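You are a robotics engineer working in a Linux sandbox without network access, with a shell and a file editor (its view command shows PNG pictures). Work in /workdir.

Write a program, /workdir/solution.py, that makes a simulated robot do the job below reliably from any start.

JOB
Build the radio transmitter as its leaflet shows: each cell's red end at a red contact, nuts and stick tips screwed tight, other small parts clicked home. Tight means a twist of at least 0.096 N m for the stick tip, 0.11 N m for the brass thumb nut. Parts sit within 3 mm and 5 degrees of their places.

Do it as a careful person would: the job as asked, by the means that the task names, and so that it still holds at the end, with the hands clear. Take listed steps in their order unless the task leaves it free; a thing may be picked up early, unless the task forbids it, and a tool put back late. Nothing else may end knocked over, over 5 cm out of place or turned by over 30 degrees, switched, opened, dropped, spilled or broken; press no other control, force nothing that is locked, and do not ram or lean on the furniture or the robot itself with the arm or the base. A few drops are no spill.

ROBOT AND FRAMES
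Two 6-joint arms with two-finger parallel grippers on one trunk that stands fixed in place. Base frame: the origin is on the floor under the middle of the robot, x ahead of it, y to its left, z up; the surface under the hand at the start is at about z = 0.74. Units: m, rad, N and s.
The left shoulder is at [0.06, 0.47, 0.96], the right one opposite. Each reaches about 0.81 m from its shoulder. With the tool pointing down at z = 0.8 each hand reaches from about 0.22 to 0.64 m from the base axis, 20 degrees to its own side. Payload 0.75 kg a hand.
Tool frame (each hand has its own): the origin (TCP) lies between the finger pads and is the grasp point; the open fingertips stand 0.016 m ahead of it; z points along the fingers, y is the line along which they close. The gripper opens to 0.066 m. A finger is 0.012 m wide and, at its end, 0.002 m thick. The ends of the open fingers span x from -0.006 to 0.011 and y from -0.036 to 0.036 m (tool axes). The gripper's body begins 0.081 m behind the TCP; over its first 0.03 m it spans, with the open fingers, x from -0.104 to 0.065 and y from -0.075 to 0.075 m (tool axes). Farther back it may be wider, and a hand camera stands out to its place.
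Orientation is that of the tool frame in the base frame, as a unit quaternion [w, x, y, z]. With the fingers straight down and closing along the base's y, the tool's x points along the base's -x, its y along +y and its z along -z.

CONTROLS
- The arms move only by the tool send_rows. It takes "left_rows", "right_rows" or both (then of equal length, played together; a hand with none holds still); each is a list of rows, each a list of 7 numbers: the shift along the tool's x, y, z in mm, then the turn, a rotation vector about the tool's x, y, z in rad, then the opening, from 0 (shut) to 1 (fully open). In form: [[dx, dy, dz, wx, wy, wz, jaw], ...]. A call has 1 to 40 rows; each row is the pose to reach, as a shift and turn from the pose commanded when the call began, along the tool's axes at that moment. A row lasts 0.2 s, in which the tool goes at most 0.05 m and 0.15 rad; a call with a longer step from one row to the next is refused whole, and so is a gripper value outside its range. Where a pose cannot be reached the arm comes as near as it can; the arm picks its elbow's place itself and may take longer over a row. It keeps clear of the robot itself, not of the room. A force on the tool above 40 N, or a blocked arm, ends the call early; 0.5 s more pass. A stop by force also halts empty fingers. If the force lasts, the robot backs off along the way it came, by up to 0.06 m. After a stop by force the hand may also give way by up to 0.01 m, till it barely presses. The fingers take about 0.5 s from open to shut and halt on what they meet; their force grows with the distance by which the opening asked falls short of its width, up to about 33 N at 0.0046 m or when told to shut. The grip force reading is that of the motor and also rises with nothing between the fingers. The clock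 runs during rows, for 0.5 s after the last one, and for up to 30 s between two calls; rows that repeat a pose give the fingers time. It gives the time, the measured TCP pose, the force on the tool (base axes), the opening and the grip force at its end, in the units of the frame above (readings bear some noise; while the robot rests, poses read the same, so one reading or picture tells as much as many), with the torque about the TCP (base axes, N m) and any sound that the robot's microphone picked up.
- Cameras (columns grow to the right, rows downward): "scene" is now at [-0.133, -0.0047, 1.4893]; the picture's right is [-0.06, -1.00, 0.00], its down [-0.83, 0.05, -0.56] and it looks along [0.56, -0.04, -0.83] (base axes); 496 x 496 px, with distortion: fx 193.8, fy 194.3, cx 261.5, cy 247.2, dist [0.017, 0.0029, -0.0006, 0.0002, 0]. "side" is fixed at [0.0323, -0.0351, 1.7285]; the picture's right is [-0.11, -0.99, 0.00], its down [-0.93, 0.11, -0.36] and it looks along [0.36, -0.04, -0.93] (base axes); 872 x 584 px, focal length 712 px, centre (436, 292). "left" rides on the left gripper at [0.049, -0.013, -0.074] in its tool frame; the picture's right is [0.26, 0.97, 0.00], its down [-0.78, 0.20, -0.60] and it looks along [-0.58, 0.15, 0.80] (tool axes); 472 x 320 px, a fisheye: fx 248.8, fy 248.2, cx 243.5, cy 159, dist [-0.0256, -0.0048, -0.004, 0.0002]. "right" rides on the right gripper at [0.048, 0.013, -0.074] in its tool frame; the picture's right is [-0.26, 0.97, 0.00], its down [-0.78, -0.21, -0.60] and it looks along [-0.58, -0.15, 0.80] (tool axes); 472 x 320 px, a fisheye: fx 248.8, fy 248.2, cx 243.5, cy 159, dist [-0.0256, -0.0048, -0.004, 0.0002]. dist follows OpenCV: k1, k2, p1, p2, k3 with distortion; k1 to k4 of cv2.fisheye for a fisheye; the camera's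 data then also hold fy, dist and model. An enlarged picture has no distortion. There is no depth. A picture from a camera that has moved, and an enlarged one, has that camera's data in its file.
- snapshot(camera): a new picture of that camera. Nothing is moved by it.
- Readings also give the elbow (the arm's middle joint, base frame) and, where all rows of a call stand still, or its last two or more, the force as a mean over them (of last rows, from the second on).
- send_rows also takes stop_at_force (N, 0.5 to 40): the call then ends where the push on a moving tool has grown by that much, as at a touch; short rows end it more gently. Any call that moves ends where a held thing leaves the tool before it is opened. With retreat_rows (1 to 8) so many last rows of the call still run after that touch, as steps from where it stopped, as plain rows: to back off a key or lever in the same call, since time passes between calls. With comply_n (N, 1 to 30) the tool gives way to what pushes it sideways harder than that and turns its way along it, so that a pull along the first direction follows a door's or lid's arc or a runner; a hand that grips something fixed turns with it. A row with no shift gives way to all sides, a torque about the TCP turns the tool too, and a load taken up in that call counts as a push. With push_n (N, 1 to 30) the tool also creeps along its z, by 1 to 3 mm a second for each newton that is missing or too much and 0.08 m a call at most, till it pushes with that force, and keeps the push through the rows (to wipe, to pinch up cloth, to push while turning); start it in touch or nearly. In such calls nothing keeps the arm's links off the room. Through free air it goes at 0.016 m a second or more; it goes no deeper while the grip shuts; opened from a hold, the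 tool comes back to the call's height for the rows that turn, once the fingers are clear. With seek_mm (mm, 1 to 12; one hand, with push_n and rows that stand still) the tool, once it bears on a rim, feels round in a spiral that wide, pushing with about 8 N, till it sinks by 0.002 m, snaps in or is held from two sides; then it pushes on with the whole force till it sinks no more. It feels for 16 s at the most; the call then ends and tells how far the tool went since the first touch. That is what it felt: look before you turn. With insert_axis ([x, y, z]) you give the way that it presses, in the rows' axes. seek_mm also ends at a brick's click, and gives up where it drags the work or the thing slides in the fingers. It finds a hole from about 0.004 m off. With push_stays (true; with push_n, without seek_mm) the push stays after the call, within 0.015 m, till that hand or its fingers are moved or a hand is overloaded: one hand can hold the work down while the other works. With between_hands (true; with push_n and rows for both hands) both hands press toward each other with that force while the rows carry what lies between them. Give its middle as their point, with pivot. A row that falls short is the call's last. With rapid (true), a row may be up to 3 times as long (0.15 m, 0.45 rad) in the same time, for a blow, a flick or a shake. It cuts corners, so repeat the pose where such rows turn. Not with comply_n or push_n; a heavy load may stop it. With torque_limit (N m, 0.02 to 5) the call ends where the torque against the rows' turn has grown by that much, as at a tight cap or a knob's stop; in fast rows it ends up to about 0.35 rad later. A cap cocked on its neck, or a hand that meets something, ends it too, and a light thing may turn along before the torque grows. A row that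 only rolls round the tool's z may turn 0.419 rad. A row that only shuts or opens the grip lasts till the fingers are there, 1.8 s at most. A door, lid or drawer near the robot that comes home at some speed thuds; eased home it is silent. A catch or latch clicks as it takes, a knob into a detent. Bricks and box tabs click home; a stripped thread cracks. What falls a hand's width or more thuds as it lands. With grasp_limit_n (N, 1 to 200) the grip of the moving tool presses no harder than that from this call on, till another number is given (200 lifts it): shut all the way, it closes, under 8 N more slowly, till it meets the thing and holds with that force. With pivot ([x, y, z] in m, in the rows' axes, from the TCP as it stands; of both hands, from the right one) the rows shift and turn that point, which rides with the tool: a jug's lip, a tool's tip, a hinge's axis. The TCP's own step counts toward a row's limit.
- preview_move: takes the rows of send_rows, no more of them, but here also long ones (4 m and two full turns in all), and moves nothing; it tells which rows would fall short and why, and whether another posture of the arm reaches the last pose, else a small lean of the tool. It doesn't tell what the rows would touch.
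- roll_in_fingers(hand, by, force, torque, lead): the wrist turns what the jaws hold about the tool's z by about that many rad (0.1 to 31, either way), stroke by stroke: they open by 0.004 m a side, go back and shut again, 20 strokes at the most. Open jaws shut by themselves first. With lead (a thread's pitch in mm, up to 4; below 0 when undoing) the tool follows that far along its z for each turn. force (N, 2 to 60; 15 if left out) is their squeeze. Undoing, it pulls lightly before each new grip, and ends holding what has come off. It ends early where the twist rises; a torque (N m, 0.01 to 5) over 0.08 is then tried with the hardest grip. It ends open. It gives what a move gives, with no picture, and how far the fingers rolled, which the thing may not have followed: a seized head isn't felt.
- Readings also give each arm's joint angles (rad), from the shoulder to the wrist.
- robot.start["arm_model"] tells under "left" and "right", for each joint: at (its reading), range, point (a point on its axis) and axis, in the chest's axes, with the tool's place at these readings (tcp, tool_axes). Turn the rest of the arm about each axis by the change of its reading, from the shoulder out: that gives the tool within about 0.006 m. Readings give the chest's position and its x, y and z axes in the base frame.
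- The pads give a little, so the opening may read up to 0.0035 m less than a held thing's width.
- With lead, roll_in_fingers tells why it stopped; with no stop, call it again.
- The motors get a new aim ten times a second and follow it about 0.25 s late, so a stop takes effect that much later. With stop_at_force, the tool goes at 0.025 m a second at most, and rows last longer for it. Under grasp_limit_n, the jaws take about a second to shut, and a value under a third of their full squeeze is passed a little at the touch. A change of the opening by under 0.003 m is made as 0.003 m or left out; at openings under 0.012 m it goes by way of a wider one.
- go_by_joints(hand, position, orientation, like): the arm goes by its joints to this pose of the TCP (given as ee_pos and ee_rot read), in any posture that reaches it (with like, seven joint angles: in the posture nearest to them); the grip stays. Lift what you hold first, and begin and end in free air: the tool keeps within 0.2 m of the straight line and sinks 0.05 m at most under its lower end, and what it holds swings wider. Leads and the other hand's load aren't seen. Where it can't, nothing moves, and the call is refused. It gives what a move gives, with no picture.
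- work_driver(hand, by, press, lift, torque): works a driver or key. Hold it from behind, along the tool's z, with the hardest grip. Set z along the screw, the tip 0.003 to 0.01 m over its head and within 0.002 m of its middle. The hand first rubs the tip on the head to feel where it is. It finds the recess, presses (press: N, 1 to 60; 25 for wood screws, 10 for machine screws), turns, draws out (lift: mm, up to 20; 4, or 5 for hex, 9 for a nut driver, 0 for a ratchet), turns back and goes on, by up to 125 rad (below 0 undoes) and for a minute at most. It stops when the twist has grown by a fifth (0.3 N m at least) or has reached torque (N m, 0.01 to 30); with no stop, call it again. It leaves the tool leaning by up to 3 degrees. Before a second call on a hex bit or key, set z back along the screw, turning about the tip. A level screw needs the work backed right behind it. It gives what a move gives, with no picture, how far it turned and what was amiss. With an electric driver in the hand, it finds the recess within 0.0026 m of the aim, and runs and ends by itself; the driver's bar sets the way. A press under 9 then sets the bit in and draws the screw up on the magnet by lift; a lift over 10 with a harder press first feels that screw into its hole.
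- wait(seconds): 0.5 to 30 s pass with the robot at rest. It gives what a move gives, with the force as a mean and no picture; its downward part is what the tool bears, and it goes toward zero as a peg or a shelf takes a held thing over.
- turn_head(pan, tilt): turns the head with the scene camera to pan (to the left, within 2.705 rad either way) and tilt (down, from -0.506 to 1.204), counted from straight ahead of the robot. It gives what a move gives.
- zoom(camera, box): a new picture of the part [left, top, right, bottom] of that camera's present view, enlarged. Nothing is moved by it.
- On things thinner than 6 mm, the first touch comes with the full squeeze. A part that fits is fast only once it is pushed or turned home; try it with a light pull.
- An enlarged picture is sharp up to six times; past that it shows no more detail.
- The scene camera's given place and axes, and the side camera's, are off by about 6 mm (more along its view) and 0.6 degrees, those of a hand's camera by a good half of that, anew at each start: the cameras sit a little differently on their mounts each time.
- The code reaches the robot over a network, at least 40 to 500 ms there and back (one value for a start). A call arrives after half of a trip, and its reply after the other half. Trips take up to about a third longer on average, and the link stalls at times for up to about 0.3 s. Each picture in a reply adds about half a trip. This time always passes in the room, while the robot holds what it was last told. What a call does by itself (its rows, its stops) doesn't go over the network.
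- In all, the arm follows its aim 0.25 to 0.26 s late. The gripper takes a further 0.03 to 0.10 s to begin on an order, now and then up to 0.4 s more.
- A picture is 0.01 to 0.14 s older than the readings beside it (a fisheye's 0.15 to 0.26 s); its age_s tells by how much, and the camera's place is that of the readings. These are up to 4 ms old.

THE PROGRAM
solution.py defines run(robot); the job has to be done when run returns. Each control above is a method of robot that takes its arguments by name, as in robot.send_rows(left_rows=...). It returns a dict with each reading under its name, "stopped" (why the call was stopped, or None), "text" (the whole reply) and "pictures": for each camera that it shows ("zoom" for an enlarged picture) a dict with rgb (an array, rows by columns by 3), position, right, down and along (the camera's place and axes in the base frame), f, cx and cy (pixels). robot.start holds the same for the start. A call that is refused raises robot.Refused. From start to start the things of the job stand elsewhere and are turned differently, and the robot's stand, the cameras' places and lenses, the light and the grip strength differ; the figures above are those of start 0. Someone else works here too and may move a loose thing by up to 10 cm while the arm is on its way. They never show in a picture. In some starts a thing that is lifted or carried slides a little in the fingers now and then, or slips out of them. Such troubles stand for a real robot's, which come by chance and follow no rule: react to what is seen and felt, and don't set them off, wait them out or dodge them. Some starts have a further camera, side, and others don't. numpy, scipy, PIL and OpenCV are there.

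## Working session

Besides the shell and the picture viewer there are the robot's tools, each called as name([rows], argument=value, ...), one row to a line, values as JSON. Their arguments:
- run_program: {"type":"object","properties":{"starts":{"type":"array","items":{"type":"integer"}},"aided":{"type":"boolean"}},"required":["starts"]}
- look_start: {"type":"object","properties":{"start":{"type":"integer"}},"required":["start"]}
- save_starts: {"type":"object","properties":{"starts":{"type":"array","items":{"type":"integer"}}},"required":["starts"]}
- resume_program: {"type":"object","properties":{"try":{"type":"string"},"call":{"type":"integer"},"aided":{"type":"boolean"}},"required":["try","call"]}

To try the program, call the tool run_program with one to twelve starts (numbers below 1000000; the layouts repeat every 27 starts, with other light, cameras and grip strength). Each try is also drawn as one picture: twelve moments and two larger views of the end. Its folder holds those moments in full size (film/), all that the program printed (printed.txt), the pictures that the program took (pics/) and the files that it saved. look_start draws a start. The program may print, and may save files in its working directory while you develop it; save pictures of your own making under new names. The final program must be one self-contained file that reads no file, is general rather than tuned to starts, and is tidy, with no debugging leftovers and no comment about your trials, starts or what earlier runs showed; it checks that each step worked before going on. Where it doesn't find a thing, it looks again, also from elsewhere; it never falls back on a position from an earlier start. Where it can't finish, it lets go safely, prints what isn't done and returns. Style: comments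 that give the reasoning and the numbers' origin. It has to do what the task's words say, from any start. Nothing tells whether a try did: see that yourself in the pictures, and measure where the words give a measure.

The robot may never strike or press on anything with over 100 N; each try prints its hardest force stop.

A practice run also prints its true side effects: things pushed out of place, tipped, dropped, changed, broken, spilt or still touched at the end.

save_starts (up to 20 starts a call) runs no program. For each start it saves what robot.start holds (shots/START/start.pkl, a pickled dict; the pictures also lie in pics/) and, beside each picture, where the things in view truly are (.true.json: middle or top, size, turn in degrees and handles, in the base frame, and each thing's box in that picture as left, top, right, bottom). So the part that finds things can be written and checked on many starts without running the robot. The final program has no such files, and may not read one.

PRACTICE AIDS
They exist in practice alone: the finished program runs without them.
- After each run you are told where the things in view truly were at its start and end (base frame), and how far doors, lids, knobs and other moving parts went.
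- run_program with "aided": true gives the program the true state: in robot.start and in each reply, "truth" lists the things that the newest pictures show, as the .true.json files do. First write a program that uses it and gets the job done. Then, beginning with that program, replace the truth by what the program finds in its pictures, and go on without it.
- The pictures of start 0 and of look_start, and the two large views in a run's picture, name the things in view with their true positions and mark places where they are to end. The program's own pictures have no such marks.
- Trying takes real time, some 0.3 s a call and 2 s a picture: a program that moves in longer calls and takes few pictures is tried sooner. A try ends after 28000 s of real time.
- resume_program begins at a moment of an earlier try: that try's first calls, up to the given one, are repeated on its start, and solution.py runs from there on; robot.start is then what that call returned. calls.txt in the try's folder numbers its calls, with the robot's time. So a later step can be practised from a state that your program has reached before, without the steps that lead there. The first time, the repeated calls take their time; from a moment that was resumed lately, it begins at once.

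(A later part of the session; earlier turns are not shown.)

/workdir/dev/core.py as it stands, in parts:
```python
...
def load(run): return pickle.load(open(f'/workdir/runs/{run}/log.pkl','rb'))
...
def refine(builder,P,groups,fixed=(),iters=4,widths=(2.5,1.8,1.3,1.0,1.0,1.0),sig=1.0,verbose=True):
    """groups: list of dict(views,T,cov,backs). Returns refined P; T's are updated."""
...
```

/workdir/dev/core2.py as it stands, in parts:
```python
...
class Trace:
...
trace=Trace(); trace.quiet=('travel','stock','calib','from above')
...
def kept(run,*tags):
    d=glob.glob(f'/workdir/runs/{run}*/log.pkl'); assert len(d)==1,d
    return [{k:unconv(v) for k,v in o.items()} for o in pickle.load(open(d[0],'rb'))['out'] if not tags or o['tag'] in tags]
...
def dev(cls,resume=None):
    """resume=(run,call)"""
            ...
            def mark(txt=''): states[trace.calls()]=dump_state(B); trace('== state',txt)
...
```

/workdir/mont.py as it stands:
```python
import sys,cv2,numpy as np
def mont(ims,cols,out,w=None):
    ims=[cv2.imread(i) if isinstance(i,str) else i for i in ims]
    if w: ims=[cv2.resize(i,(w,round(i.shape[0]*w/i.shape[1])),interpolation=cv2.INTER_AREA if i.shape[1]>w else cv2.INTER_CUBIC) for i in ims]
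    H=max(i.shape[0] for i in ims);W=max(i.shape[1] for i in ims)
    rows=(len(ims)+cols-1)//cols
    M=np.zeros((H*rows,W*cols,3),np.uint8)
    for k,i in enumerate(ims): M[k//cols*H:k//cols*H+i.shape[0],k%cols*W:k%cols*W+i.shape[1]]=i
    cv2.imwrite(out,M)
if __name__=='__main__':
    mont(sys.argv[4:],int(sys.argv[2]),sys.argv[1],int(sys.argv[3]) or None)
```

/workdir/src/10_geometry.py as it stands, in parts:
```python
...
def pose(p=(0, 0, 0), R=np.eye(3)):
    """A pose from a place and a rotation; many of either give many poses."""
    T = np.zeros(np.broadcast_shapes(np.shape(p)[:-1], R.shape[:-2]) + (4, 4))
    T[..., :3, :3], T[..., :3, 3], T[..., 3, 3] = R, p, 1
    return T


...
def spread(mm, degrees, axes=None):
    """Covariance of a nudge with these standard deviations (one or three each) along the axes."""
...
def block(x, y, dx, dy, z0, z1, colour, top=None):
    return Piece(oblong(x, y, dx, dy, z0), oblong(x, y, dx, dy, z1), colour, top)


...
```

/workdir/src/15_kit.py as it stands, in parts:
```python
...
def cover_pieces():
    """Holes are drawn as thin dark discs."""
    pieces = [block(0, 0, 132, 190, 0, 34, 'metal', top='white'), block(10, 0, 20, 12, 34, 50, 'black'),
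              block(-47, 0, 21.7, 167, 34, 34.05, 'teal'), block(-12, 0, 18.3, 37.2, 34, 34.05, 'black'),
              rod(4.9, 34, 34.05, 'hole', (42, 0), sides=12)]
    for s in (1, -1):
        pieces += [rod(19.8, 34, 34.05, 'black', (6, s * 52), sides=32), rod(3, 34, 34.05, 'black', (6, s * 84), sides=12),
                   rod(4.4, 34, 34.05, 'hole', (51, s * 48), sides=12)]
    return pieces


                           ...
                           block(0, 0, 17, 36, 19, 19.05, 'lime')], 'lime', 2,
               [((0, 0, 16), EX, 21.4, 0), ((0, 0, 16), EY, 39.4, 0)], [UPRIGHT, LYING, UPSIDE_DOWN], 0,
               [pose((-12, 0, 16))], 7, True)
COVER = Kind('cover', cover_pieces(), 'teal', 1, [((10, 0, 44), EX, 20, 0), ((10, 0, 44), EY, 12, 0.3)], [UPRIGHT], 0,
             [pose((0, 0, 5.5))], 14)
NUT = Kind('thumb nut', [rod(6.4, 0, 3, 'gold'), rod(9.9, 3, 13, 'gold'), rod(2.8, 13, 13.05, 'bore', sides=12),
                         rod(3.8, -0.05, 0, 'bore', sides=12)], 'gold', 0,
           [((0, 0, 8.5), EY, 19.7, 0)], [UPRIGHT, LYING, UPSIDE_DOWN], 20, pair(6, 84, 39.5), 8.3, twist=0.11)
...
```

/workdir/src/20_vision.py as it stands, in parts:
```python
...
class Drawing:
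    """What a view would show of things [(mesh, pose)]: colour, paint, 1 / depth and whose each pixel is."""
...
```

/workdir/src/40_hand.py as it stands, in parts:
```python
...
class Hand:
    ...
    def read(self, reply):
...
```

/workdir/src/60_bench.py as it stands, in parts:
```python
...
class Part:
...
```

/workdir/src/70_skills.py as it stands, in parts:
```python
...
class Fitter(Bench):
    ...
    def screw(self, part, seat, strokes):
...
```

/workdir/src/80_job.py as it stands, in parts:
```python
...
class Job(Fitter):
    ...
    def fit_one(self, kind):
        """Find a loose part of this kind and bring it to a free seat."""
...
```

```bash
cd /workdir && cat src/25_finding.py && sed -n 1,273p src/20_vision.py | grep -n "^def \|^class \|    def " ; cat dev/tr.sh; cat dev/see.py; dev/tr.sh 034 600 
```

```text
# ----------------------------------------------------------------------------------------------
# Finding a part by its colours, in any attitude, before its edges give the exact pose.
# ----------------------------------------------------------------------------------------------

# Each colour is a ray in the plane of log(R / G) and log(B / G): its bearing and half width in
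# degrees, and the distance from grey at which it begins. The grey-blue board lies at (-0.11, 0.09).
HUES = dict(purple=(72, 22, 0.24), red=(0, 16, 0.4), orange=(-44, 21, 0.33), gold=(-79, 14, 0.2),
            lime=(-112, 17, 0.13), green=(-158, 14, 0.5), teal=(176, 11, 0.28), blue=(130, 22, 0.33))


def colour_maps(view, backdrop):
    """How well each pixel fits each paint, from 0 to 1."""
    log = np.log(view.smooth + 12)
    a, b, light = log[..., 0] - log[..., 1], log[..., 2] - log[..., 1], view.smooth.mean(2)
    # Exposure and colour cast vary, so both are judged against the board where enough of it shows.
    board = (backdrop.paint == PAINT['board']) & (np.hypot(a + 0.11, b - 0.09) < 0.2)
    if board.sum() > 2000:
        a, b, light = a - np.median(a[board]) - 0.11, b - np.median(b[board]) + 0.09, light / np.percentile(light[board], 60)
    else:
        light = light / 115
    bearing, strength = np.arctan2(b, a) / DEG, np.hypot(a, b)
    maps = {name: ramp(np.abs((bearing - middle + 180) % 360 - 180), half + 3, half - 3) * ramp(strength, 0.8 * least, 1.2 * least)
            for name, (middle, half, least) in HUES.items()}
    plain = 1 - np.max(list(maps.values()), axis=0)
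    maps.update(black=plain * ramp(light, 0.8, 0.6), white=plain * (0.4 + 0.6 * ramp(light, 1.05, 1.35)),
                hole=ramp(light, 0.7, 0.4), metal=0.6 * plain)
    return maps


@functools.cache
class Looks:
    """A part from 160 sides: for each, points spread evenly over its outline's area, and their paints."""

    def __init__(self, kind, points=110):
        mesh, self.middle, self.radius = kind.mesh, kind.middle, kind.radius
        z, a = np.linspace(-0.994, 0.994, 160), np.arange(160) * np.pi * (3 - np.sqrt(5))
        self.sides = np.c_[np.sqrt(1 - z ** 2) * np.cos(a), np.sqrt(1 - z ** 2) * np.sin(a), z]
        self.corners = kind.corners[np.unique((kind.corners @ self.sides.T).argmax(0))] - self.middle
        self.points, self.paints, self.areas, rng = [], [], [], np.random.default_rng(0)
        view = View(np.zeros((64, 64, 3)), 31 * 1000 / self.radius, 31.5, 31.5, None)
        for side in self.sides:
            view.T = pose(self.middle + 1000 * side, swing(EZ, -side))
            drawing = Drawing(view, [(mesh, np.eye(4))])
            rows, columns = np.nonzero(drawing.owner >= 0)
            self.areas.append(len(rows) * (self.radius / 31) ** 2)
            some = ((np.arange(points) + rng.random(points)) * len(rows) / points).astype(int)
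            rows, columns = rows[some], columns[some]
            rays = np.c_[(np.c_[columns, rows] - view.centre) / view.f, np.ones(points)]
            self.points.append(apply(view.T, rays / drawing.nearness[rows, columns][:, None]) - self.middle)
            self.paints.append(drawing.paint[rows, columns])
        self.points, self.areas = np.array(self.points, np.float32), np.array(self.areas)
        self.used, paints = np.unique(self.paints, return_inverse=True)
        self.paints = paints.reshape(len(self.sides), points)


class Evidence:
    """What one view says for and against a part at a given pose near a point."""

    def __init__(self, view, maps, backdrop, looks, near):
        self.view, self.looks = view, looks
        depth = apply(inv(view.T), near)[2]
        self.scale = view.f / depth
        half = int(self.scale * (2 * looks.radius + 15))
        middle = np.clip(np.round(view.project(near)).astype(int), 0, np.array(view.size) - 1)
        self.corner = np.maximum(middle - half, 0)
        box = np.s_[self.corner[1]:middle[1] + half + 1, self.corner[0]:middle[0] + half + 1]
        hidden = backdrop.nearness[box] > 1 / max(depth - looks.radius, 10)
        self.gains = []
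        for paint in looks.used:
            name = list(PAINTS)[paint]
            gain = 2 * maps[name][box] - 1 if name in maps else np.zeros(hidden.shape, np.float32)
            # The colour of a known thing is no sign of the part, nor is the lack of it behind one.
            known = cv2.dilate((backdrop.paint[box] == paint).astype(np.uint8), np.ones((5, 5))) > 0
            self.gains.append(np.where(hidden, 0, np.where(known, np.minimum(gain, 0), gain)).astype(np.float32))
        self.blur(0.3)

    def blur(self, mm):
        self.blurred = np.pad([cv2.GaussianBlur(g, (0, 0), mm * self.scale) for g in self.gains], ((0, 0), (1, 1), (1, 1)))

    def weigh(self, middles, turns):
        """For many poses: the mean gain over the outline, and its area."""
        view, looks = self.view, self.looks
        side = (np.einsum('nij,ni->nj', turns, view.T[:3, 3] - middles) @ looks.sides.T).argmax(1)
        to_camera = (view.T[:3, :3].T @ turns).astype(np.float32)
        c = looks.points[side] @ to_camera.transpose(0, 2, 1) + apply(inv(view.T), middles)[:, None].astype(np.float32)
        pixels = (view.f * c[..., :2] / c[..., 2:] + (view.centre - self.corner + 1.5)).astype(np.int32)
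        rows, columns = (np.clip(pixels[..., 1 - k], 0, self.blurred.shape[1 + k] - 1) for k in (0, 1))
        return self.blurred[looks.paints[side], rows, columns].mean(1), looks.areas[side]


def unsteadiness(kind, turns):
    """The angle between each attitude and the nearest in which the part stands or lies still on the level."""
    up = turns[..., 2, :]
    tilts = np.array([0] + [max(rest) for rest in kind.rests]) * DEG
    angle = np.abs(np.arccos(up[..., 2:].clip(-1, 1)) - tilts).min(-1)
    return np.maximum(angle, np.arccos(np.abs(up).max(-1).clip(0, 1))) if kind.symmetry else angle


def colour_merit(kind, evidence, ground, middles, turns, lenience=0.0):
    """The share of a typical outline that is rightly coloured, less the share that is wrongly so."""
    looks = Looks(kind)
    merit = np.mean([(gain + lenience) * area for gain, area in (e.weigh(middles, turns) for e in evidence)], axis=0)
    # A loose part neither sinks into the ground nor floats over it, and it seldom leans.
    corners = looks.corners @ turns.transpose(0, 2, 1) + middles[:, None]
    sunk = (ground.under(corners, -3) - corners[..., 2]).max(1)
    afloat = (corners[..., 2] - ground.under(corners, 3)).min(1)
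    return (merit / looks.areas.mean() - 0.004 * np.maximum(sunk - 1, 0) ** 2 - 0.002 * np.maximum(afloat - 1, 0) ** 2
            - 0.12 * ramp(unsteadiness(kind, turns), 0, 20 * DEG))


def colour_poses(kind, evidence, ground, near, guess=None, most=3):
    """The distinct poses that best explain the colours round a point, best first.

    With several views the point is about the part's middle; with one it is any spot of its colour.
    With a guess, the part leans up to about 25 degrees from that pose, on the same footing.
    """
    looks, rng, doubt = Looks(kind), np.random.default_rng(0), min(4 + 0.2 * kind.radius, 10)
    rests = Rotation.from_euler('xy', [UPRIGHT] + kind.rests, degrees=True).as_matrix()
    turns = np.concatenate([Rotation.random(1000, random_state=0).as_matrix(),
                            about_z(rng.uniform(0, 2 * np.pi, 3000)) @ rests[rng.integers(len(rests), size=3000)]])
    middles = near + rng.normal(size=(len(turns), 3)) * (0.3 if len(evidence) == 1 else 0.7) * doubt
    if guess is not None:
        turns = Rotation.from_rotvec(rng.normal(size=(1500, 3)) * 12 * DEG).as_matrix() @ guess[:3, :3]
        middles = guess[:3, 3] + turns @ kind.middle + rng.normal(size=(len(turns), 3)) * (1.5, 1.5, 0)
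    elif len(evidence) == 1:
        coloured = looks.points[looks.used[looks.paints] == PAINT[kind.colour]]
        middles -= np.einsum('nij,nj->ni', turns, rng.choice(coloured, len(turns)))
        # One view tells no distance; the part lies where the line of sight sets it on the ground.
        sight = unit(near - evidence[0].view.T[:3, 3])
        middles += np.outer(ground.under(near, -8) - (turns[:, 2] @ looks.corners.T).min(1) - middles[:, 2], sight / sight[2])
    keep = 60
    for step in (1.0, 0.8, 0.6, 0.45, 0.35, 0.25, 0.18, 0.12, 0.08):
        for e in evidence:
            e.blur(max(0.4 * step * doubt, 0.3))
        # Blur dilutes a colour, which must not favour the poses with the smallest outline.
        merit = colour_merit(kind, evidence, ground, middles, turns, max(0.6 * step - 0.1, 0))
        # Each line of descent goes on by itself, so that different attitudes stay in the race.
        best = np.argsort(-merit)[:keep] if step == 1 else merit.reshape(-1, 20).argmax(1) + 20 * np.arange(len(merit) // 20)
        best = best[np.argsort(-merit[best])[:keep]]
        found, keep = (middles[best], turns[best]), max(int(0.8 * keep), 16)
        jolt = rng.normal(size=(len(best), 20, 6)) * step * rng.uniform(0.2, 1, (len(best), 20, 1))
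        jolt[:, 0], jolt[:, :10, 2:5] = 0, 0            # half of the trials only slide and spin on the level
        middles = (found[0][:, None] + doubt * jolt[..., :3]).reshape(-1, 3)
        turns = (Rotation.from_rotvec(min(0.35, 1.2 * doubt / kind.radius) * jolt[..., 3:].reshape(-1, 3)).as_matrix()
                 @ np.repeat(found[1], 20, 0))
    poses = []
    for middle, turn in zip(*found):
        T = pose(middle - turn @ kind.middle, turn)
        if all(mismatch(T, other, kind.symmetry)[1] > 25 * DEG for other in poses):
            poses.append(T)
    return poses[:most]


def colour_spots(view, maps, backdrop, ground, kind):
    """Points on the table near which the kind's colour shows and no known thing accounts for it, likeliest first."""
    known = np.isin(backdrop.paint, [PAINT[name] for name in PAINTS if name not in ('table', 'board', 'wood', 'mat')
                                     and (name == kind.colour or kind.colour == 'black')])
    scale = view.f / np.linalg.norm(view.T[:3, 3] - view.on_level(view.centre, 0))
    shown = maps[kind.colour] * (cv2.dilate(known.astype(np.uint8), np.ones((int(4 * scale) | 1,) * 2)) == 0)
    size = scale * min(0.25 * np.sqrt(Looks(kind).areas.mean()), 9)
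    # A spot stands out from what is round it, unlike a shirt of the same colour.
    response = cv2.GaussianBlur(shown, (0, 0), size) - cv2.blur(shown, (int(12 * size),) * 2)
    rows, columns = np.nonzero((response > 0.08) & (response == cv2.dilate(response, np.ones((int(4 * size) | 1,) * 2))))
    spots = []
    for k in np.argsort(-response[rows, columns]):
        # The line of sight ends where it comes within half a part's height of the ground.
        line = np.array([view.on_level((columns[k], rows[k]), z) for z in range(70, -10, -2)])
        spot = line[np.argmax(line[:, 2] - ground.under(line, -8) <= min(kind.middle[2], 25))]
        if -255 < spot[0] < 175 and abs(spot[1]) < 335:
            spots.append(spot)
    return spots


def nearest_twin(T, like, symmetry):
    """Of the poses that look the same as T (symmetry: how many per turn about z, 0 if round), the one nearest to like."""
    R = T[:3, :3].T @ like[:3, :3]
    spin = np.arctan2(R[1, 0] - R[0, 1], R[0, 0] + R[1, 1])
    if symmetry:
        spin = np.round(spin * symmetry / (2 * np.pi)) * 2 * np.pi / symmetry
    return T @ pose(R=about_z(spin))


def mismatch(T, U, symmetry):
    """The distance and the angle between two poses of a part."""
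    g = gap(nearest_twin(T, U, symmetry), U)
    return np.linalg.norm(g[:3]), np.linalg.norm(g[3:])


@dataclass
class Shot:
    """A view with its colour maps and a drawing of the known things in it."""
    view: View
    backdrop: Drawing

    def __post_init__(self):
        self.maps = colour_maps(self.view, self.backdrop)

    def evidence(self, kind, near):
        return Evidence(self.view, self.maps, self.backdrop, Looks(kind), near)


def fit_in(shots, mesh, T, cov, play=0.0, seek=True):
    return align([shot.view for shot in shots], mesh, T, cov, [shot.backdrop for shot in shots], play, seek)


def merit_of(kind, shots, ground, T):
    middle = apply(T, kind.middle)
    return colour_merit(kind, [shot.evidence(kind, middle) for shot in shots], ground, middle[None], T[None, :3, :3])[0]


def ribbing(view, T, z):
    """How much the brightness ripples round the near side of a stick tip, z mm from its holed end."""
    x, y, _ = apply(inv(T), view.T[:3, 3])
    a = np.arctan2(y, x) + np.linspace(-0.8, 0.8, 33)
    bands = np.array([ring(6.4 * np.c_[np.cos(a), np.sin(a)], z + dz) for dz in (-1, 0, 1)])
    return np.abs(np.diff(tone(sample(view.smooth, view.project(apply(T, bands)))).mean((0, 2)), 2)).mean()


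def at_rest(kind, ground, T, eye):
    """The nearest pose in which the part stands or lies flat on the ground, moved along a line of sight."""
    R, middle = T[:3, :3], apply(T, kind.middle)
    up = min(np.vstack([np.eye(3), -np.eye(3)] if kind.symmetry else [EZ, -EZ, unit(R[2] * (1, 1, 0))]), key=lambda u: -u @ R[2])
    R = swing(R @ up, EZ) @ R
    sight = unit(middle - eye)
    middle = middle + sight / sight[2] * (ground.under(middle, -3) - ((kind.corners - kind.middle) @ R[2]).min() - middle[2])
    return pose(middle - R @ kind.middle, R)


def sharpened(kind, shots, ground, T):
    """A rough pose fitted to the edges: its score (about 1.5 for a good fit) and the pose."""
    size = 1.5 + 0.04 * kind.radius
    trials, found = [(T, spread(size, np.degrees(1.3 * size / kind.radius)), 0)], []
    if len(shots) == 1:
        # In one view a tilt is hard to tell from a shift, and most parts do lie flat.
        trials.append((at_rest(kind, ground, T, shots[0].view.T[:3, 3]),
                       spread([size, size, 0.5], [0.3, 0.3, np.degrees(1.5 * size / kind.radius)]), 0.05))
    for start, cov, bonus in trials:
        fit = fit_in(shots, kind.mesh, start, cov, 0.8 * (len(shots) > 1))
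        if kind is TIP and len(shots) > 1:
            # Its two ends have the same outline, but only the upper one is ribbed.
            upper, lower = (sum(ribbing(shot.view, fit.T, z) for shot in shots) for z in (15, 5))
            bonus += 0.3 * (upper - lower) / (upper + lower + 1e-6)
        found.append((merit_of(kind, shots, ground, fit.T) + fit.match + bonus, fit.T))
    return max(found, key=lambda f: f[0])


def pose_from(kind, shots, ground, guess):
    """For a part that several views show within about a centimetre of a guess: the best pose,
    its score, and its lead over the best in another attitude."""
    near = apply(guess, kind.middle)
    poses = [guess]
    if kind is not COVER:
        poses += colour_poses(kind, [shot.evidence(kind, near) for shot in shots], ground, near)
    found = [sharpened(kind, shots, ground, T) for T in poses]
    if kind in (NUT, KNOB, TIP):
        end_for_end = max(found, key=lambda f: f[0])[1] @ about(kind.middle, about_y(np.pi))
        found.append(sharpened(kind, shots, ground, end_for_end))
    score, T = max(found, key=lambda f: f[0])
    return T, score, score - max([other for other, U in found if mismatch(T, U, kind.symmetry)[1] > 25 * DEG], default=0)
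6:class View:
9:    def __init__(self, rgb, f, cx, cy, T):
14:    def project(self, points):
18:    def ray(self, pixel):
21:    def on_level(self, pixel, z):
25:    def inside(self, pixels, margin=0):
29:def tone(rgb):
34:def clip_near(points, near=4.0):
44:class Drawing:
47:    def __init__(self, view, things, over=None):
92:def sample(image, pixels):
97:class Edges:
100:    def __init__(self, view, mesh, T, drawing, reach, most=700):
151:    def offsets(self, T):
160:    def nearest_step(self, moved, width):
171:def search(edge_sets, T, cov, rng):
203:class Fit:
210:def align(views, mesh, T, cov, backdrops=None, play=0.0, seek=True):
220:    def edges(reach):
259:def mosaic(views, middle, size):
#!/bin/bash
# tr.sh run [from [to]] : compact trace
awk -v a=${2:-0} -v b=${3:-99999} '$1>=a && $1<=b' /workdir/runs/$1*/trace.txt | grep -v -E "${X:-^$}" | sed -E 's/ +/ /g; s/\[ /[/g; s/ \]/]/g; s/np.float64//g' | cut -c1-${W:-150}
# see.py run out.png width cols call[:tag] ...  overlays of kept fits
exec(open('/workdir/dev/core2.py').read())
K=kept(sys.argv[1]); ims=[]; W=int(sys.argv[2])
for a in sys.argv[4:]:
    c,_,tag=a.partition(':')
    for k in K:
        if k['call']==int(c) and k['tag'].startswith(tag):
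            if 'view' in k: ims.append(overlay(k['view'],k['things'][1:],scale=1)); continue
            mesh=k['mesh'] if 'mesh' in k else KINDS[k['kind']].mesh
            for v in k['shots']:
                im=overlay(v,[(mesh,k['found'])],Drawing(v,k['things']),scale=1 if W<=v.size[0] else 2); cv2.putText(im,'%d %s'%(k['call'],k['tag']),(5,25),0,0.8,(255,255,0),2); ims.append(im)
mont(ims,int(sys.argv[3]),'/tmp/m.png',W)
 600 push 8 [-0.42 -0.52 4.35] [-0.25 -0.12 0.09] [4.96 5.48 3.99] 22.60
 601 push 11 [-0.29 -0.38 2.18] [-0.12 -0.17 0.05] [1.01 1.5 11.33] 22.60
 602 >> heard: snap
 602 push 14 [-0.8 -0.5 -1.68] [-0.36 0.23 0.02] [1.22 1.05 14.34] 22.60
 609 case 0.68 1400 [-0.86 -1.02 0.2] [0.04 0.1 0.05]
 616 case 0.60 1400 [0.02 0.14 -0.02] [0.11 -0.12 -0.01]
 616 examined display [0.68, 0.61] 972 [0.27 0.24 -0.64] [0.19 -1. 0.03]
 623 overview case 0.78 [0.33 0.16 0.02 0. -0. -0.]
 623 == state cover
 623 options [(1.69, 'left', [25.0, 205.0, 25.0], 0, 0)]
 630 measure cover 2 1.45 1.45 [25.38 204.99 24.99] [0. 0. 1.]
 630 grip 1.52 left [16.29 215.07 50.99] [0.57 -0. -0.82] 20
 634 last look cover 0.97 561 0.54 [0.38 0.57 -0.18] [-0.06 0. -0.09]
 638 settled 3 [0.1 -0.59 0.48] 1.30
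 639 gripped 21.50 20
```

```bash
cd /workdir && python3 dev/see.py 034 520 3 630:measure 634:last && cat dev/core.py | sed -n '/def load(run)/,$p' | head -80
```

```text
def load(run): return pickle.load(open(f'/workdir/runs/{run}/log.pkl','rb'))
def pic(l): return list(l['r']['pictures'].values())[0]
def q2R(q): return Rotation.from_quat([q[1],q[2],q[3],q[0]]).as_matrix()
def orth(R):
    u,s,v=np.linalg.svd(R); return u@v
def mkview(p,origin=(0,0,0),half=0.0):
    return View(p['rgb'],p['f'],p['cx']-half,p['cy']-half,pose(np.array(p['position'])*1000-origin,orth(np.c_[p['right'],p['down'],p['along']])))
def toolpose(r,h,origin=(0,0,0)): return pose(np.array(r[h+'_ee_pos'])*1000-origin,q2R(r[h+'_ee_rot']))
def overlay(v,things,back=None,scale=2,gamma=0.65,crop=None):
    im=(255*(v.rgb[...,::-1]/255.)**gamma).astype(np.uint8)
    im=cv2.resize(im,None,fx=scale,fy=scale,interpolation=cv2.INTER_CUBIC)
    for i,(m,T) in enumerate(things):
        b=Drawing(v,[t for j,t in enumerate(things) if j!=i],back)
        e=Edges(v,m,T,Drawing(v,[(m,T)],b),7,3000)
        if not e.count: continue
        f,s=e.nearest_step(np.zeros(e.count),1.5)
        for p,ff,ss in zip(e.pixels,f,s):
            q=np.round((p+0.5)*scale-0.5).astype(int)
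            im[q[1]:q[1]+2,q[0]:q[0]+2]=(0,255,0) if ss>0.35 and abs(ff)<1.3 else (0,0,255)
    return im
def refine(builder,P,groups,fixed=(),iters=4,widths=(2.5,1.8,1.3,1.0,1.0,1.0),sig=1.0,verbose=True):
    """groups: list of dict(views,T,cov,backs). Returns refined P; T's are updated."""
    names=[k for k in P if k not in fixed]; P=dict(P); P0=dict(P)
    for g in groups: g.setdefault('T0',g['T'])
    for it in range(iters):
        M=Mesh(builder(P)); dE=np.array([(Mesh(builder({**P,k:P[k]+0.01})).ends-M.ends)/0.01 for k in names])
        n=len(names); A=np.eye(n)/sig**2*0.2; b=np.array([P0[k]-P[k] for k in names])/sig**2*0.2; keep=[]; hits=0;cnt=0; ss=0
        w0=widths[min(it,len(widths)-1)]
        for g in groups:
            T=g['T']; pr=np.linalg.inv(g['cov']+1e-12*np.eye(6)); H=pr.copy(); r=pr@gap(T,g['T0']); B=np.zeros((6,n))
            for v,bk in zip(g['views'],g['backs']):
                e=Edges(v,M,T,Drawing(v,[(M,T)],bk),int(max(7,3*w0)),2000)
                if not e.count: continue
                mv,J=e.offsets(T); f,s=e.nearest_step(mv,w0); w=s/(1+(f/(0.7*w0))**2)**2/1.5**2
                dl=dE[:,e.edge,0]*(1-e.share[:,None])+dE[:,e.edge,1]*e.share[:,None]
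                Jp=np.einsum('knc,nc->nk',dl@T[:3,:3].T,J[:,:3])
                H+=J.T*w@J; r+=J.T@(w*f); B+=J.T*w@Jp; A+=Jp.T*w@Jp; b+=Jp.T@(w*f)
                ok=(s>0.35)&(abs(f)<1.3); hits+=ok.sum(); cnt+=e.count; ss+=(f[ok]**2).sum()
            Hi=np.linalg.inv(H); A-=B.T@Hi@B; b-=B.T@Hi@r; keep.append((Hi,r,B))
        d=np.linalg.solve(A,b)*1.0; sd=np.sqrt(np.diag(np.linalg.inv(A)))
        for k,x in zip(names,d): P[k]+=x
        for g,(Hi,r,B) in zip(groups,keep): g['T']=nudged(g['T'],Hi@(r-B@d))
        if verbose: print(it,'match %.3f rms %.3f maxstep %.2f'%(hits/cnt,np.sqrt(ss/hits),abs(d).max()))
    print(', '.join('%s=%.2f%s'%(k,P[k],'' if s<0.1 else '(%.1f)'%s) for k,s in zip(names,sd)))
    return P
JI=[0,1,3,4,5,6]
def chain(am,q):
    """returns joint points, axes (6) and tool pose in base frame (mm)"""
    T=np.eye(4); P=[];A=[]
    for j,qq in zip(JI,q):
        p=np.array(am['point'][j])*1000+[0,0,960]; a=unit(am['axis'][j])
        P.append(apply(T,p)); A.append(T[:3,:3]@a)
        T=T@about(p,rot(a*(qq-am['at'][j])))
    return np.array(P),np.array(A),T@pose(np.array(am['tcp'])*1000+[0,0,960],orth(np.array(am['tool_axes']).T))
def fuse(r,h):
    q=np.array(r[h+'_joint angles'])[JI]*JOINT_SIGNS[h]
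    g=gap(forward(q),toolpose(r,h,SHOULDERS[h])); w=np.r_[np.ones(3)/0.2,np.ones(3)/0.0008]
    A=np.vstack([jacobian(q)*w[:,None],np.eye(6)/0.0006])
    return q+np.linalg.lstsq(A,np.r_[g*w,np.zeros(6)],rcond=None)[0]
def plot(series,w=470,h=260,title='',lines=True):
    im=np.full((h,w,3),255,np.uint8); X=np.concatenate([s[0] for s in series]);Y=np.concatenate([s[1] for s in series])
    x0,x1,y0,y1=X.min(),X.max()+1e-9,Y.min(),Y.max()+1e-9
    f=lambda x,y:(int(35+(x-x0)/(x1-x0)*(w-45)),int(h-20-(y-y0)/(y1-y0)*(h-35)))
    for a,b,ax in((x0,x1,0),(y0,y1,1)):
        st=10**np.floor(np.log10((b-a)/2)); st*=2 if (b-a)/st>10 else 1
        for v in np.arange(np.ceil(a/st)*st,b,st):
            cv2.line(im,f(v,y0) if ax==0 else f(x0,v),f(v,y1) if ax==0 else f(x1,v),(220,220,220)); cv2.putText(im,'%g'%round(v,4),(f(v,y0)[0]-8,h-5) if ax==0 else (1,f(x0,v)[1]+3),0,0.35,(0,0,0))
    for s,c in zip(series,[(200,0,0),(0,0,220),(0,150,0),(0,140,220),(160,0,160),(90,90,90)]*3):
        P=[f(x,y) for x,y in zip(*s)]
        for a,b in zip(P,P[1:]):
            if lines: cv2.line(im,a,b,c)
        for a in P: cv2.circle(im,a,2,c,-1)
    cv2.putText(im,title,(45,12),0,0.45,(0,0,0)); return im
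class Spy:
    """robot wrapper that logs"""
    def __init__(s,robot): s.robot=robot; s.start=robot.start; s.Refused=robot.Refused; s.log=[]; s.truth=robot.start.get('truth')
    def __getattr__(s,name):
        def f(**k):
            r=getattr(s.robot,name)(**k); s.log.append(dict(name=name,k=k,r={a:b for a,b in r.items() if a!='pictures'}))
            if r.get('truth'): s.truth=r['truth']
```

View /tmp/m.png

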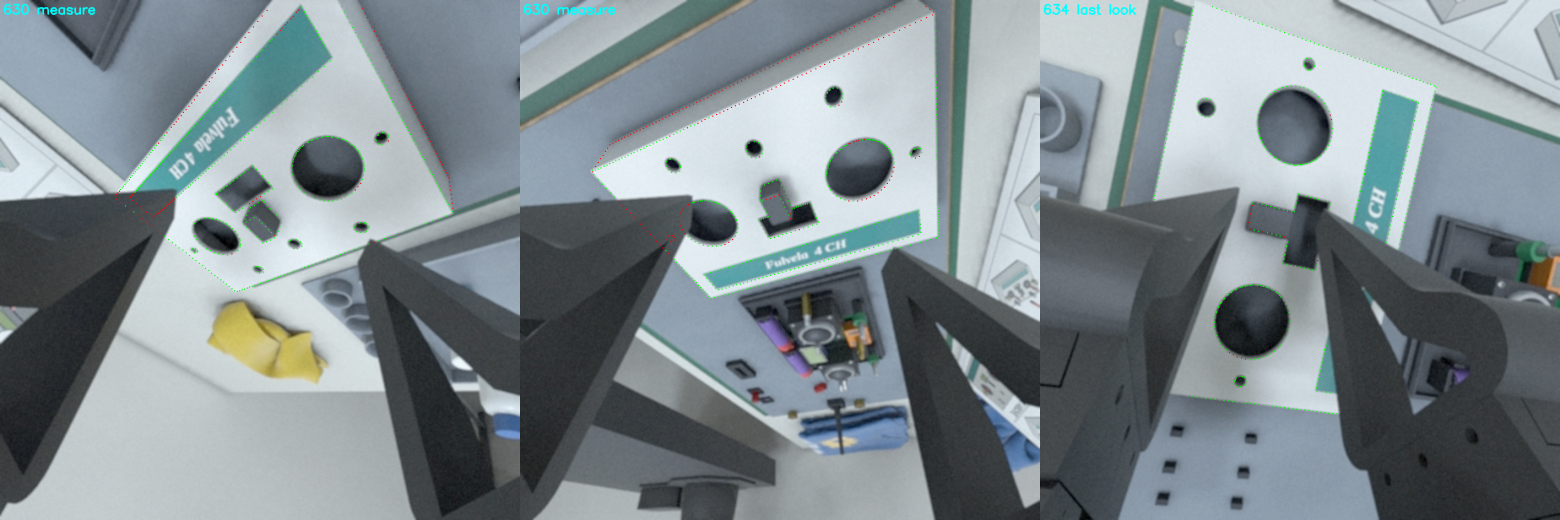

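```bash
cd /workdir && cat > /tmp/r.py <<'E'
exec(open('/workdir/dev/core2.py').read())
K=kept('034')
G=[]
for k in K:
    if k.get('kind')=='cover' or (hasattr(k.get('kind'),'name') and k['kind'].name=='cover'):
        G.append(dict(views=k['shots'],T=k['found'],cov=spread(1,0.5),backs=[Drawing(v,k['things']) for v in k['shots']]))
def b(P):
    p=cover_pieces(); p[1]=block((P['x0']+P['x1'])/2,0,P['x1']-P['x0'],P['w'],34,P['h'],'black'); return p
for s in (dict(x0=0,x1=22,w=12,h=50),dict(x0=-1,x1=21,w=13,h=51),dict(x0=-1,x1=23,w=12,h=49)):
    refine(b,s,G,iters=5,verbose=False)
E
python3 /tmp/r.py; python3 - <<'E'
import json,glob
for f in sorted(glob.glob('/workdir/shots/*/pics/*side.true.json'))[:1]:
    for t in json.load(open(f)):
        print(t)
E
```

```text
x0=0.09(0.5), x1=21.07(0.3), w=12.86(0.4), h=49.87(0.5)
x0=0.00(0.5), x1=20.98(0.3), w=13.07(0.4), h=49.82(0.4)
x0=-0.06(0.5), x1=21.11(0.3), w=12.94(0.4), h=49.75(0.4)
time_s
things
```

```bash
cd /workdir && python3 - <<'E'
import re
p='src/15_kit.py'; s=open(p).read()
s=s.replace("block(10, 0, 20, 12, 34, 50, 'black')","block(10.5, 0, 21.4, 13, 34, 50, 'black')")
s=s.replace("[((10, 0, 44), EX, 20, 0), ((10, 0, 44), EY, 12, 0.3)]","[((10.5, 0, 44), EX, 22, 0), ((10.5, 0, 44), EY, 13.5, 0.3)]")
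s=s.replace("[((0, 0, 16), EX, 21.4, 0), ((0, 0, 16), EY, 39.4, 0)]","[((0, 0, 16), EX, 23.6, 0), ((0, 0, 16), EY, 41.6, 0)]")
s=s.replace("[pose((-12, 0, 16))], 7, True)","[pose((-12, 0, 15.4))], 7.6, True)")
open(p,'w').write(s)
E
cat > solution.py <<'E'
exec(open('/workdir/dev/core2.py').read())
@dev(Job,resume=('034_start1',623))
def run(B):
    B.fit_one(COVER)
    B.fit_one(NUT); trace.mark('nut on')
    p=B.fitted.pop(); part=Part(NUT,B.case@p.T); B.loose.append(part)
    B.screw(part,min(NUT.seats,key=lambda s:abs(s[1,3]-p.T[1,3])),4)
    trace.mark('end')
E
```

```text
(no output)
```

resume_program(try="034_start1", call=623)

```text
start 1: the program crashed; ended at 1101 s after 98 calls; force stops 0; side effects: radio nut1 is still touched; picture: runs/035_start1/film.png
truly, at the start (base frame, m): stick unit middle [0.595, -0.07, 0.776], turned -98.0 degrees; stick unit middle [0.592, -0.288, 0.776], turned -64.0 degrees; transmitter cover middle [0.51, 0.185, 0.773], turned 0.0 degrees; lithium cell middle [0.286, 0.205, 0.757], turned 4.0 degrees; stick tip middle [0.32, -0.17, 0.758], turned -90.0 degrees; trim knob middle [0.594, -0.137, 0.756], turned -74.0 degrees; brass thumb nut middle [0.34, -0.299, 0.754], turned -76.0 degrees; lithium cell middle [0.331, 0.087, 0.757], turned -3.0 degrees; stick tip middle [0.431, -0.189, 0.755], turned 29.0 degrees; trim knob middle [0.571, -0.22, 0.756], turned -157.0 degrees; brass thumb nut middle [0.475, -0.287, 0.754], turned -162.0 degrees; display module middle [0.357, -0.219, 0.757], turned 34.0 degrees; radio module middle [0.513, -0.147, 0.76], turned 124.0 degrees; transmitter aerial middle [0.435, -0.275, 0.794], turned -90.0 degrees; folded club t-shirt middle [0.43, -0.468, 0.771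], turned -89.0 degrees; folded club t-shirt middle [0.438, -0.463, 0.75], turned -91.0 degrees
truly, at the end (base frame, m): stick unit middle [0.487, -0.074, 0.782], turned 0.0 degrees; stick unit middle [0.487, 0.03, 0.782], turned 0.0 degrees; transmitter cover middle [0.481, -0.023, 0.779], turned -90.0 degrees; lithium cell middle [0.437, -0.063, 0.766], turned -90.0 degrees; stick tip middle [0.32, -0.17, 0.758], turned -90.0 degrees; trim knob middle [0.594, -0.137, 0.756], turned -74.0 degrees; brass thumb nut middle [0.484, -0.107, 0.82], turned 151.0 degrees; lithium cell middle [0.437, 0.019, 0.766], turned -90.0 degrees; stick tip middle [0.43, -0.188, 0.754], turned 119.0 degrees; trim knob middle [0.571, -0.22, 0.756], turned -157.0 degrees; brass thumb nut middle [0.475, -0.287, 0.754], turned -162.0 degrees; display module middle [0.469, -0.022, 0.774], turned -90.0 degrees; radio module middle [0.523, -0.022, 0.776], turned 90.0 degrees; transmitter aerial middle [0.435, -0.275, 0.794], turned -90.0 degrees; transmitter case middle [0.481, -0.022, 0.773], turned -90.0 degrees; grey project board middle [0.455, -0.02, 0.75], turned -90.0 degrees
calls 721 real 77 s
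Traceback (most recent call last):
  File "<string>", line 68, in run
  File "solution.py", line 5, in run
    B.fit_one(NUT); trace.mark('nut on')
    ~~~~~~~~~^^^^^
  File "/workdir/src/80_job.py", line 69, in fit_one
    part, hand, seated = self.carry(part, plan, hand)
                         ~~~~~~~~~~^^^^^^^^^^^^^^^^^^
  File "/workdir/src/80_job.py", line 45, in carry
    self.seat(inv(self.case) @ T)
    ~~~~~~~~~^^^^^^^^^^^^^^^^^^^^
  File "/workdir/src/70_skills.py", line 137, in seat
    views, case = [self.look_at_hold().view, hand.look(apply(self.case, local[:3, 3] / 2), 260)], self.case
                   ~~~~~~~~~~~~~~~~~^^
  File "/workdir/src/70_skills.py", line 94, in look_at_hold
    raise Trouble(f'the {kind.name} does not show in the fingers as it should')
<run_path>.Trouble: the thumb nut does not show in the fingers as it should
```

```bash
cd /workdir && dev/tr.sh 035
```

```text
 626 overview case 0.78 [0.34 0.18 0.02 0. -0. -0.]
 626 == state cover
 626 options [(1.71, 'left', [25.0, 205.0, 25.0], 0, 0)]
 633 measure cover 2 1.43 1.43 [25.51 205.17 24.96] [0. 0. 1.]
 633 grip 1.54 left [16.42 215.73 50.97] [0.57 -0. -0.82] 22.00
 637 last look cover 0.97 570 0.54 [0.24 0.39 -0.21] [-0.1 0.02 -0.1]
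 641 settled 3 [-0.88 0.1 -0.88] 1.60
 642 gripped 21.50 22.00
 645 in hand cover 0.93 0.93 583 [-0.94 -0.41 -0.02] [0.21 0.23 -0.36]
 645 release 1.00 True [-5.2 -2.12 5.5] [0. 0. 1.] [-0.01 -0.56 -0.83]
 645 == state seat
 652 in hand cover 0.94 0.94 583 [-0.04 0.03 -0.01] [-0.01 0.05 0.08]
 653 case 0.00 0 [0. 0. 0.] [0. 0. 0.]
 656 settled 2 [-0.35 0.23 0.1] -1.10
 657 sink [2.51 -1.35 17.27] [-0.2 -0.4 0.32] [-2.1 1.3 -0.2] 21.50
 658 sink [2.59 -1.64 17.17] [-0.28 -0.43 0.3] [0.6 -0.6 -0.3] 21.50
 659 sink [0.38 -0.28 14.98] [0.02 0.01 0.15] [0.5 -0.2 -0.9] 21.50
 660 sink [-0.04 -0.15 14.65] [0.04 0.09 0.12] [-0.6 -0.3 -0.6] 21.50
 661 sink [-0.11 0.06 14.11] [0.07 0.14 0.15] [0.3 0. 1.4] 21.50
 662 sink [-0.67 0.72 11.07] [0.25 0.28 0.1] [-1.5 0.8 0.3] 21.50
 663 sink [-1.29 1.06 9.41] [0.36 0.41 0.05] [-2.2 2.2 -0.2] 21.50
 664 sink [-1.5 1.14 4.9] [0.5 0.53 -0.03] [-4.2 3.2 -0.9] 21.50
 665 sink [-0.53 0.5 3.61] [0.59 0.26 0.3] [-3.7 4.8 -0.6] 21.50
 666 sink [-0.74 0.09 1.36] [0.68 0.23 0.28] [-3.6 3.8 -0.1] 21.50
 667 sink [1.32 -1.64 1.5] [0.28 -0.33 0.37] [-1.4 1.3 0.6] 21.50
 668 sink [1.34 -1.59 1.05] [0.3 -0.31 0.37] [-2.1 0.9 -0.1] 21.50
 669 sink [-0.04 -0.15 0.73] [0.5 0.39 0.65] [-1.8 0.9 0.9] 21.50
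 670 sink [-0.05 -0.13 0.66] [0.5 0.39 0.65] [-3.7 2.7 1.9] 21.50
 671 sink [0.03 -0.21 0.58] [0.44 0.4 0.62] [-4.2 2.8 3.1] 21.50
 672 sink [-0.02 0.17 -0.44] [0.51 0.48 0.65] [-4.2 3.5 3.8] 21.50
 673 sink [0.05 -0.03 -0.28] [0.43 0.5 0.68] [-4.2 3.8 5.1] 21.50
 680 case 0.72 465 [0.76 -0.78 0.63] [-0.02 -0. 0.3]
 685 case 0.56 786 [0.87 0.18 0.17] [-0.23 -0.19 0.2]
 685 examined cover [0.93, 0.93] 1304 [0.15 -0.17 0.09] [-0.03 0.3 0.28]
 692 overview case 0.89 [0.53 0.59 0.07 -0. -0. 0.]
 692 == state thumb nut
 692 options [(1.53, 'right', [-145.0, -279.0, 6.0], 84, 0), (0.05, 'right', [-145.0, -279.0, 6.0], -84, 0), (1.59, 'right', [-10.0, -267.0, 6.0], 84,
 700 measure thumb nut 2 1.70 0.42 [-144.88 -279.75 6.2] [0. 0. 1.]
 700 grip 0.10 right [-140.45 -281.89 18.64] [-0.12 0.06 -0.99] 19.70
 705 last look thumb nut 0.38 271 0.73 [-0.33 -0.04 -0.02] [0.1 0.37 0.23]
 710 settled 4 [-0.89 -0.27 -0.79] 1.40
 711 gripped 18.30 19.70
 714 in hand thumb nut 0.29 0.26 273 [-0.4 0.14 -0.45] [-0.17 1.67 -0.05]
 714 release 0.14 True [1.13 -86.93 39.5] [0. 0. 1.] [0.03 0.16 -0.99]
 714 == state seat
 721 in hand thumb nut 0.24 0.26 268 [-0.53 0.36 0.4] [-0.14 -0.95 0.05]
```

```bash
cd /workdir && python3 dev/see.py 035 500 3 700:measure 705:last 714:in 721:in
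```

```text
(no output)
```

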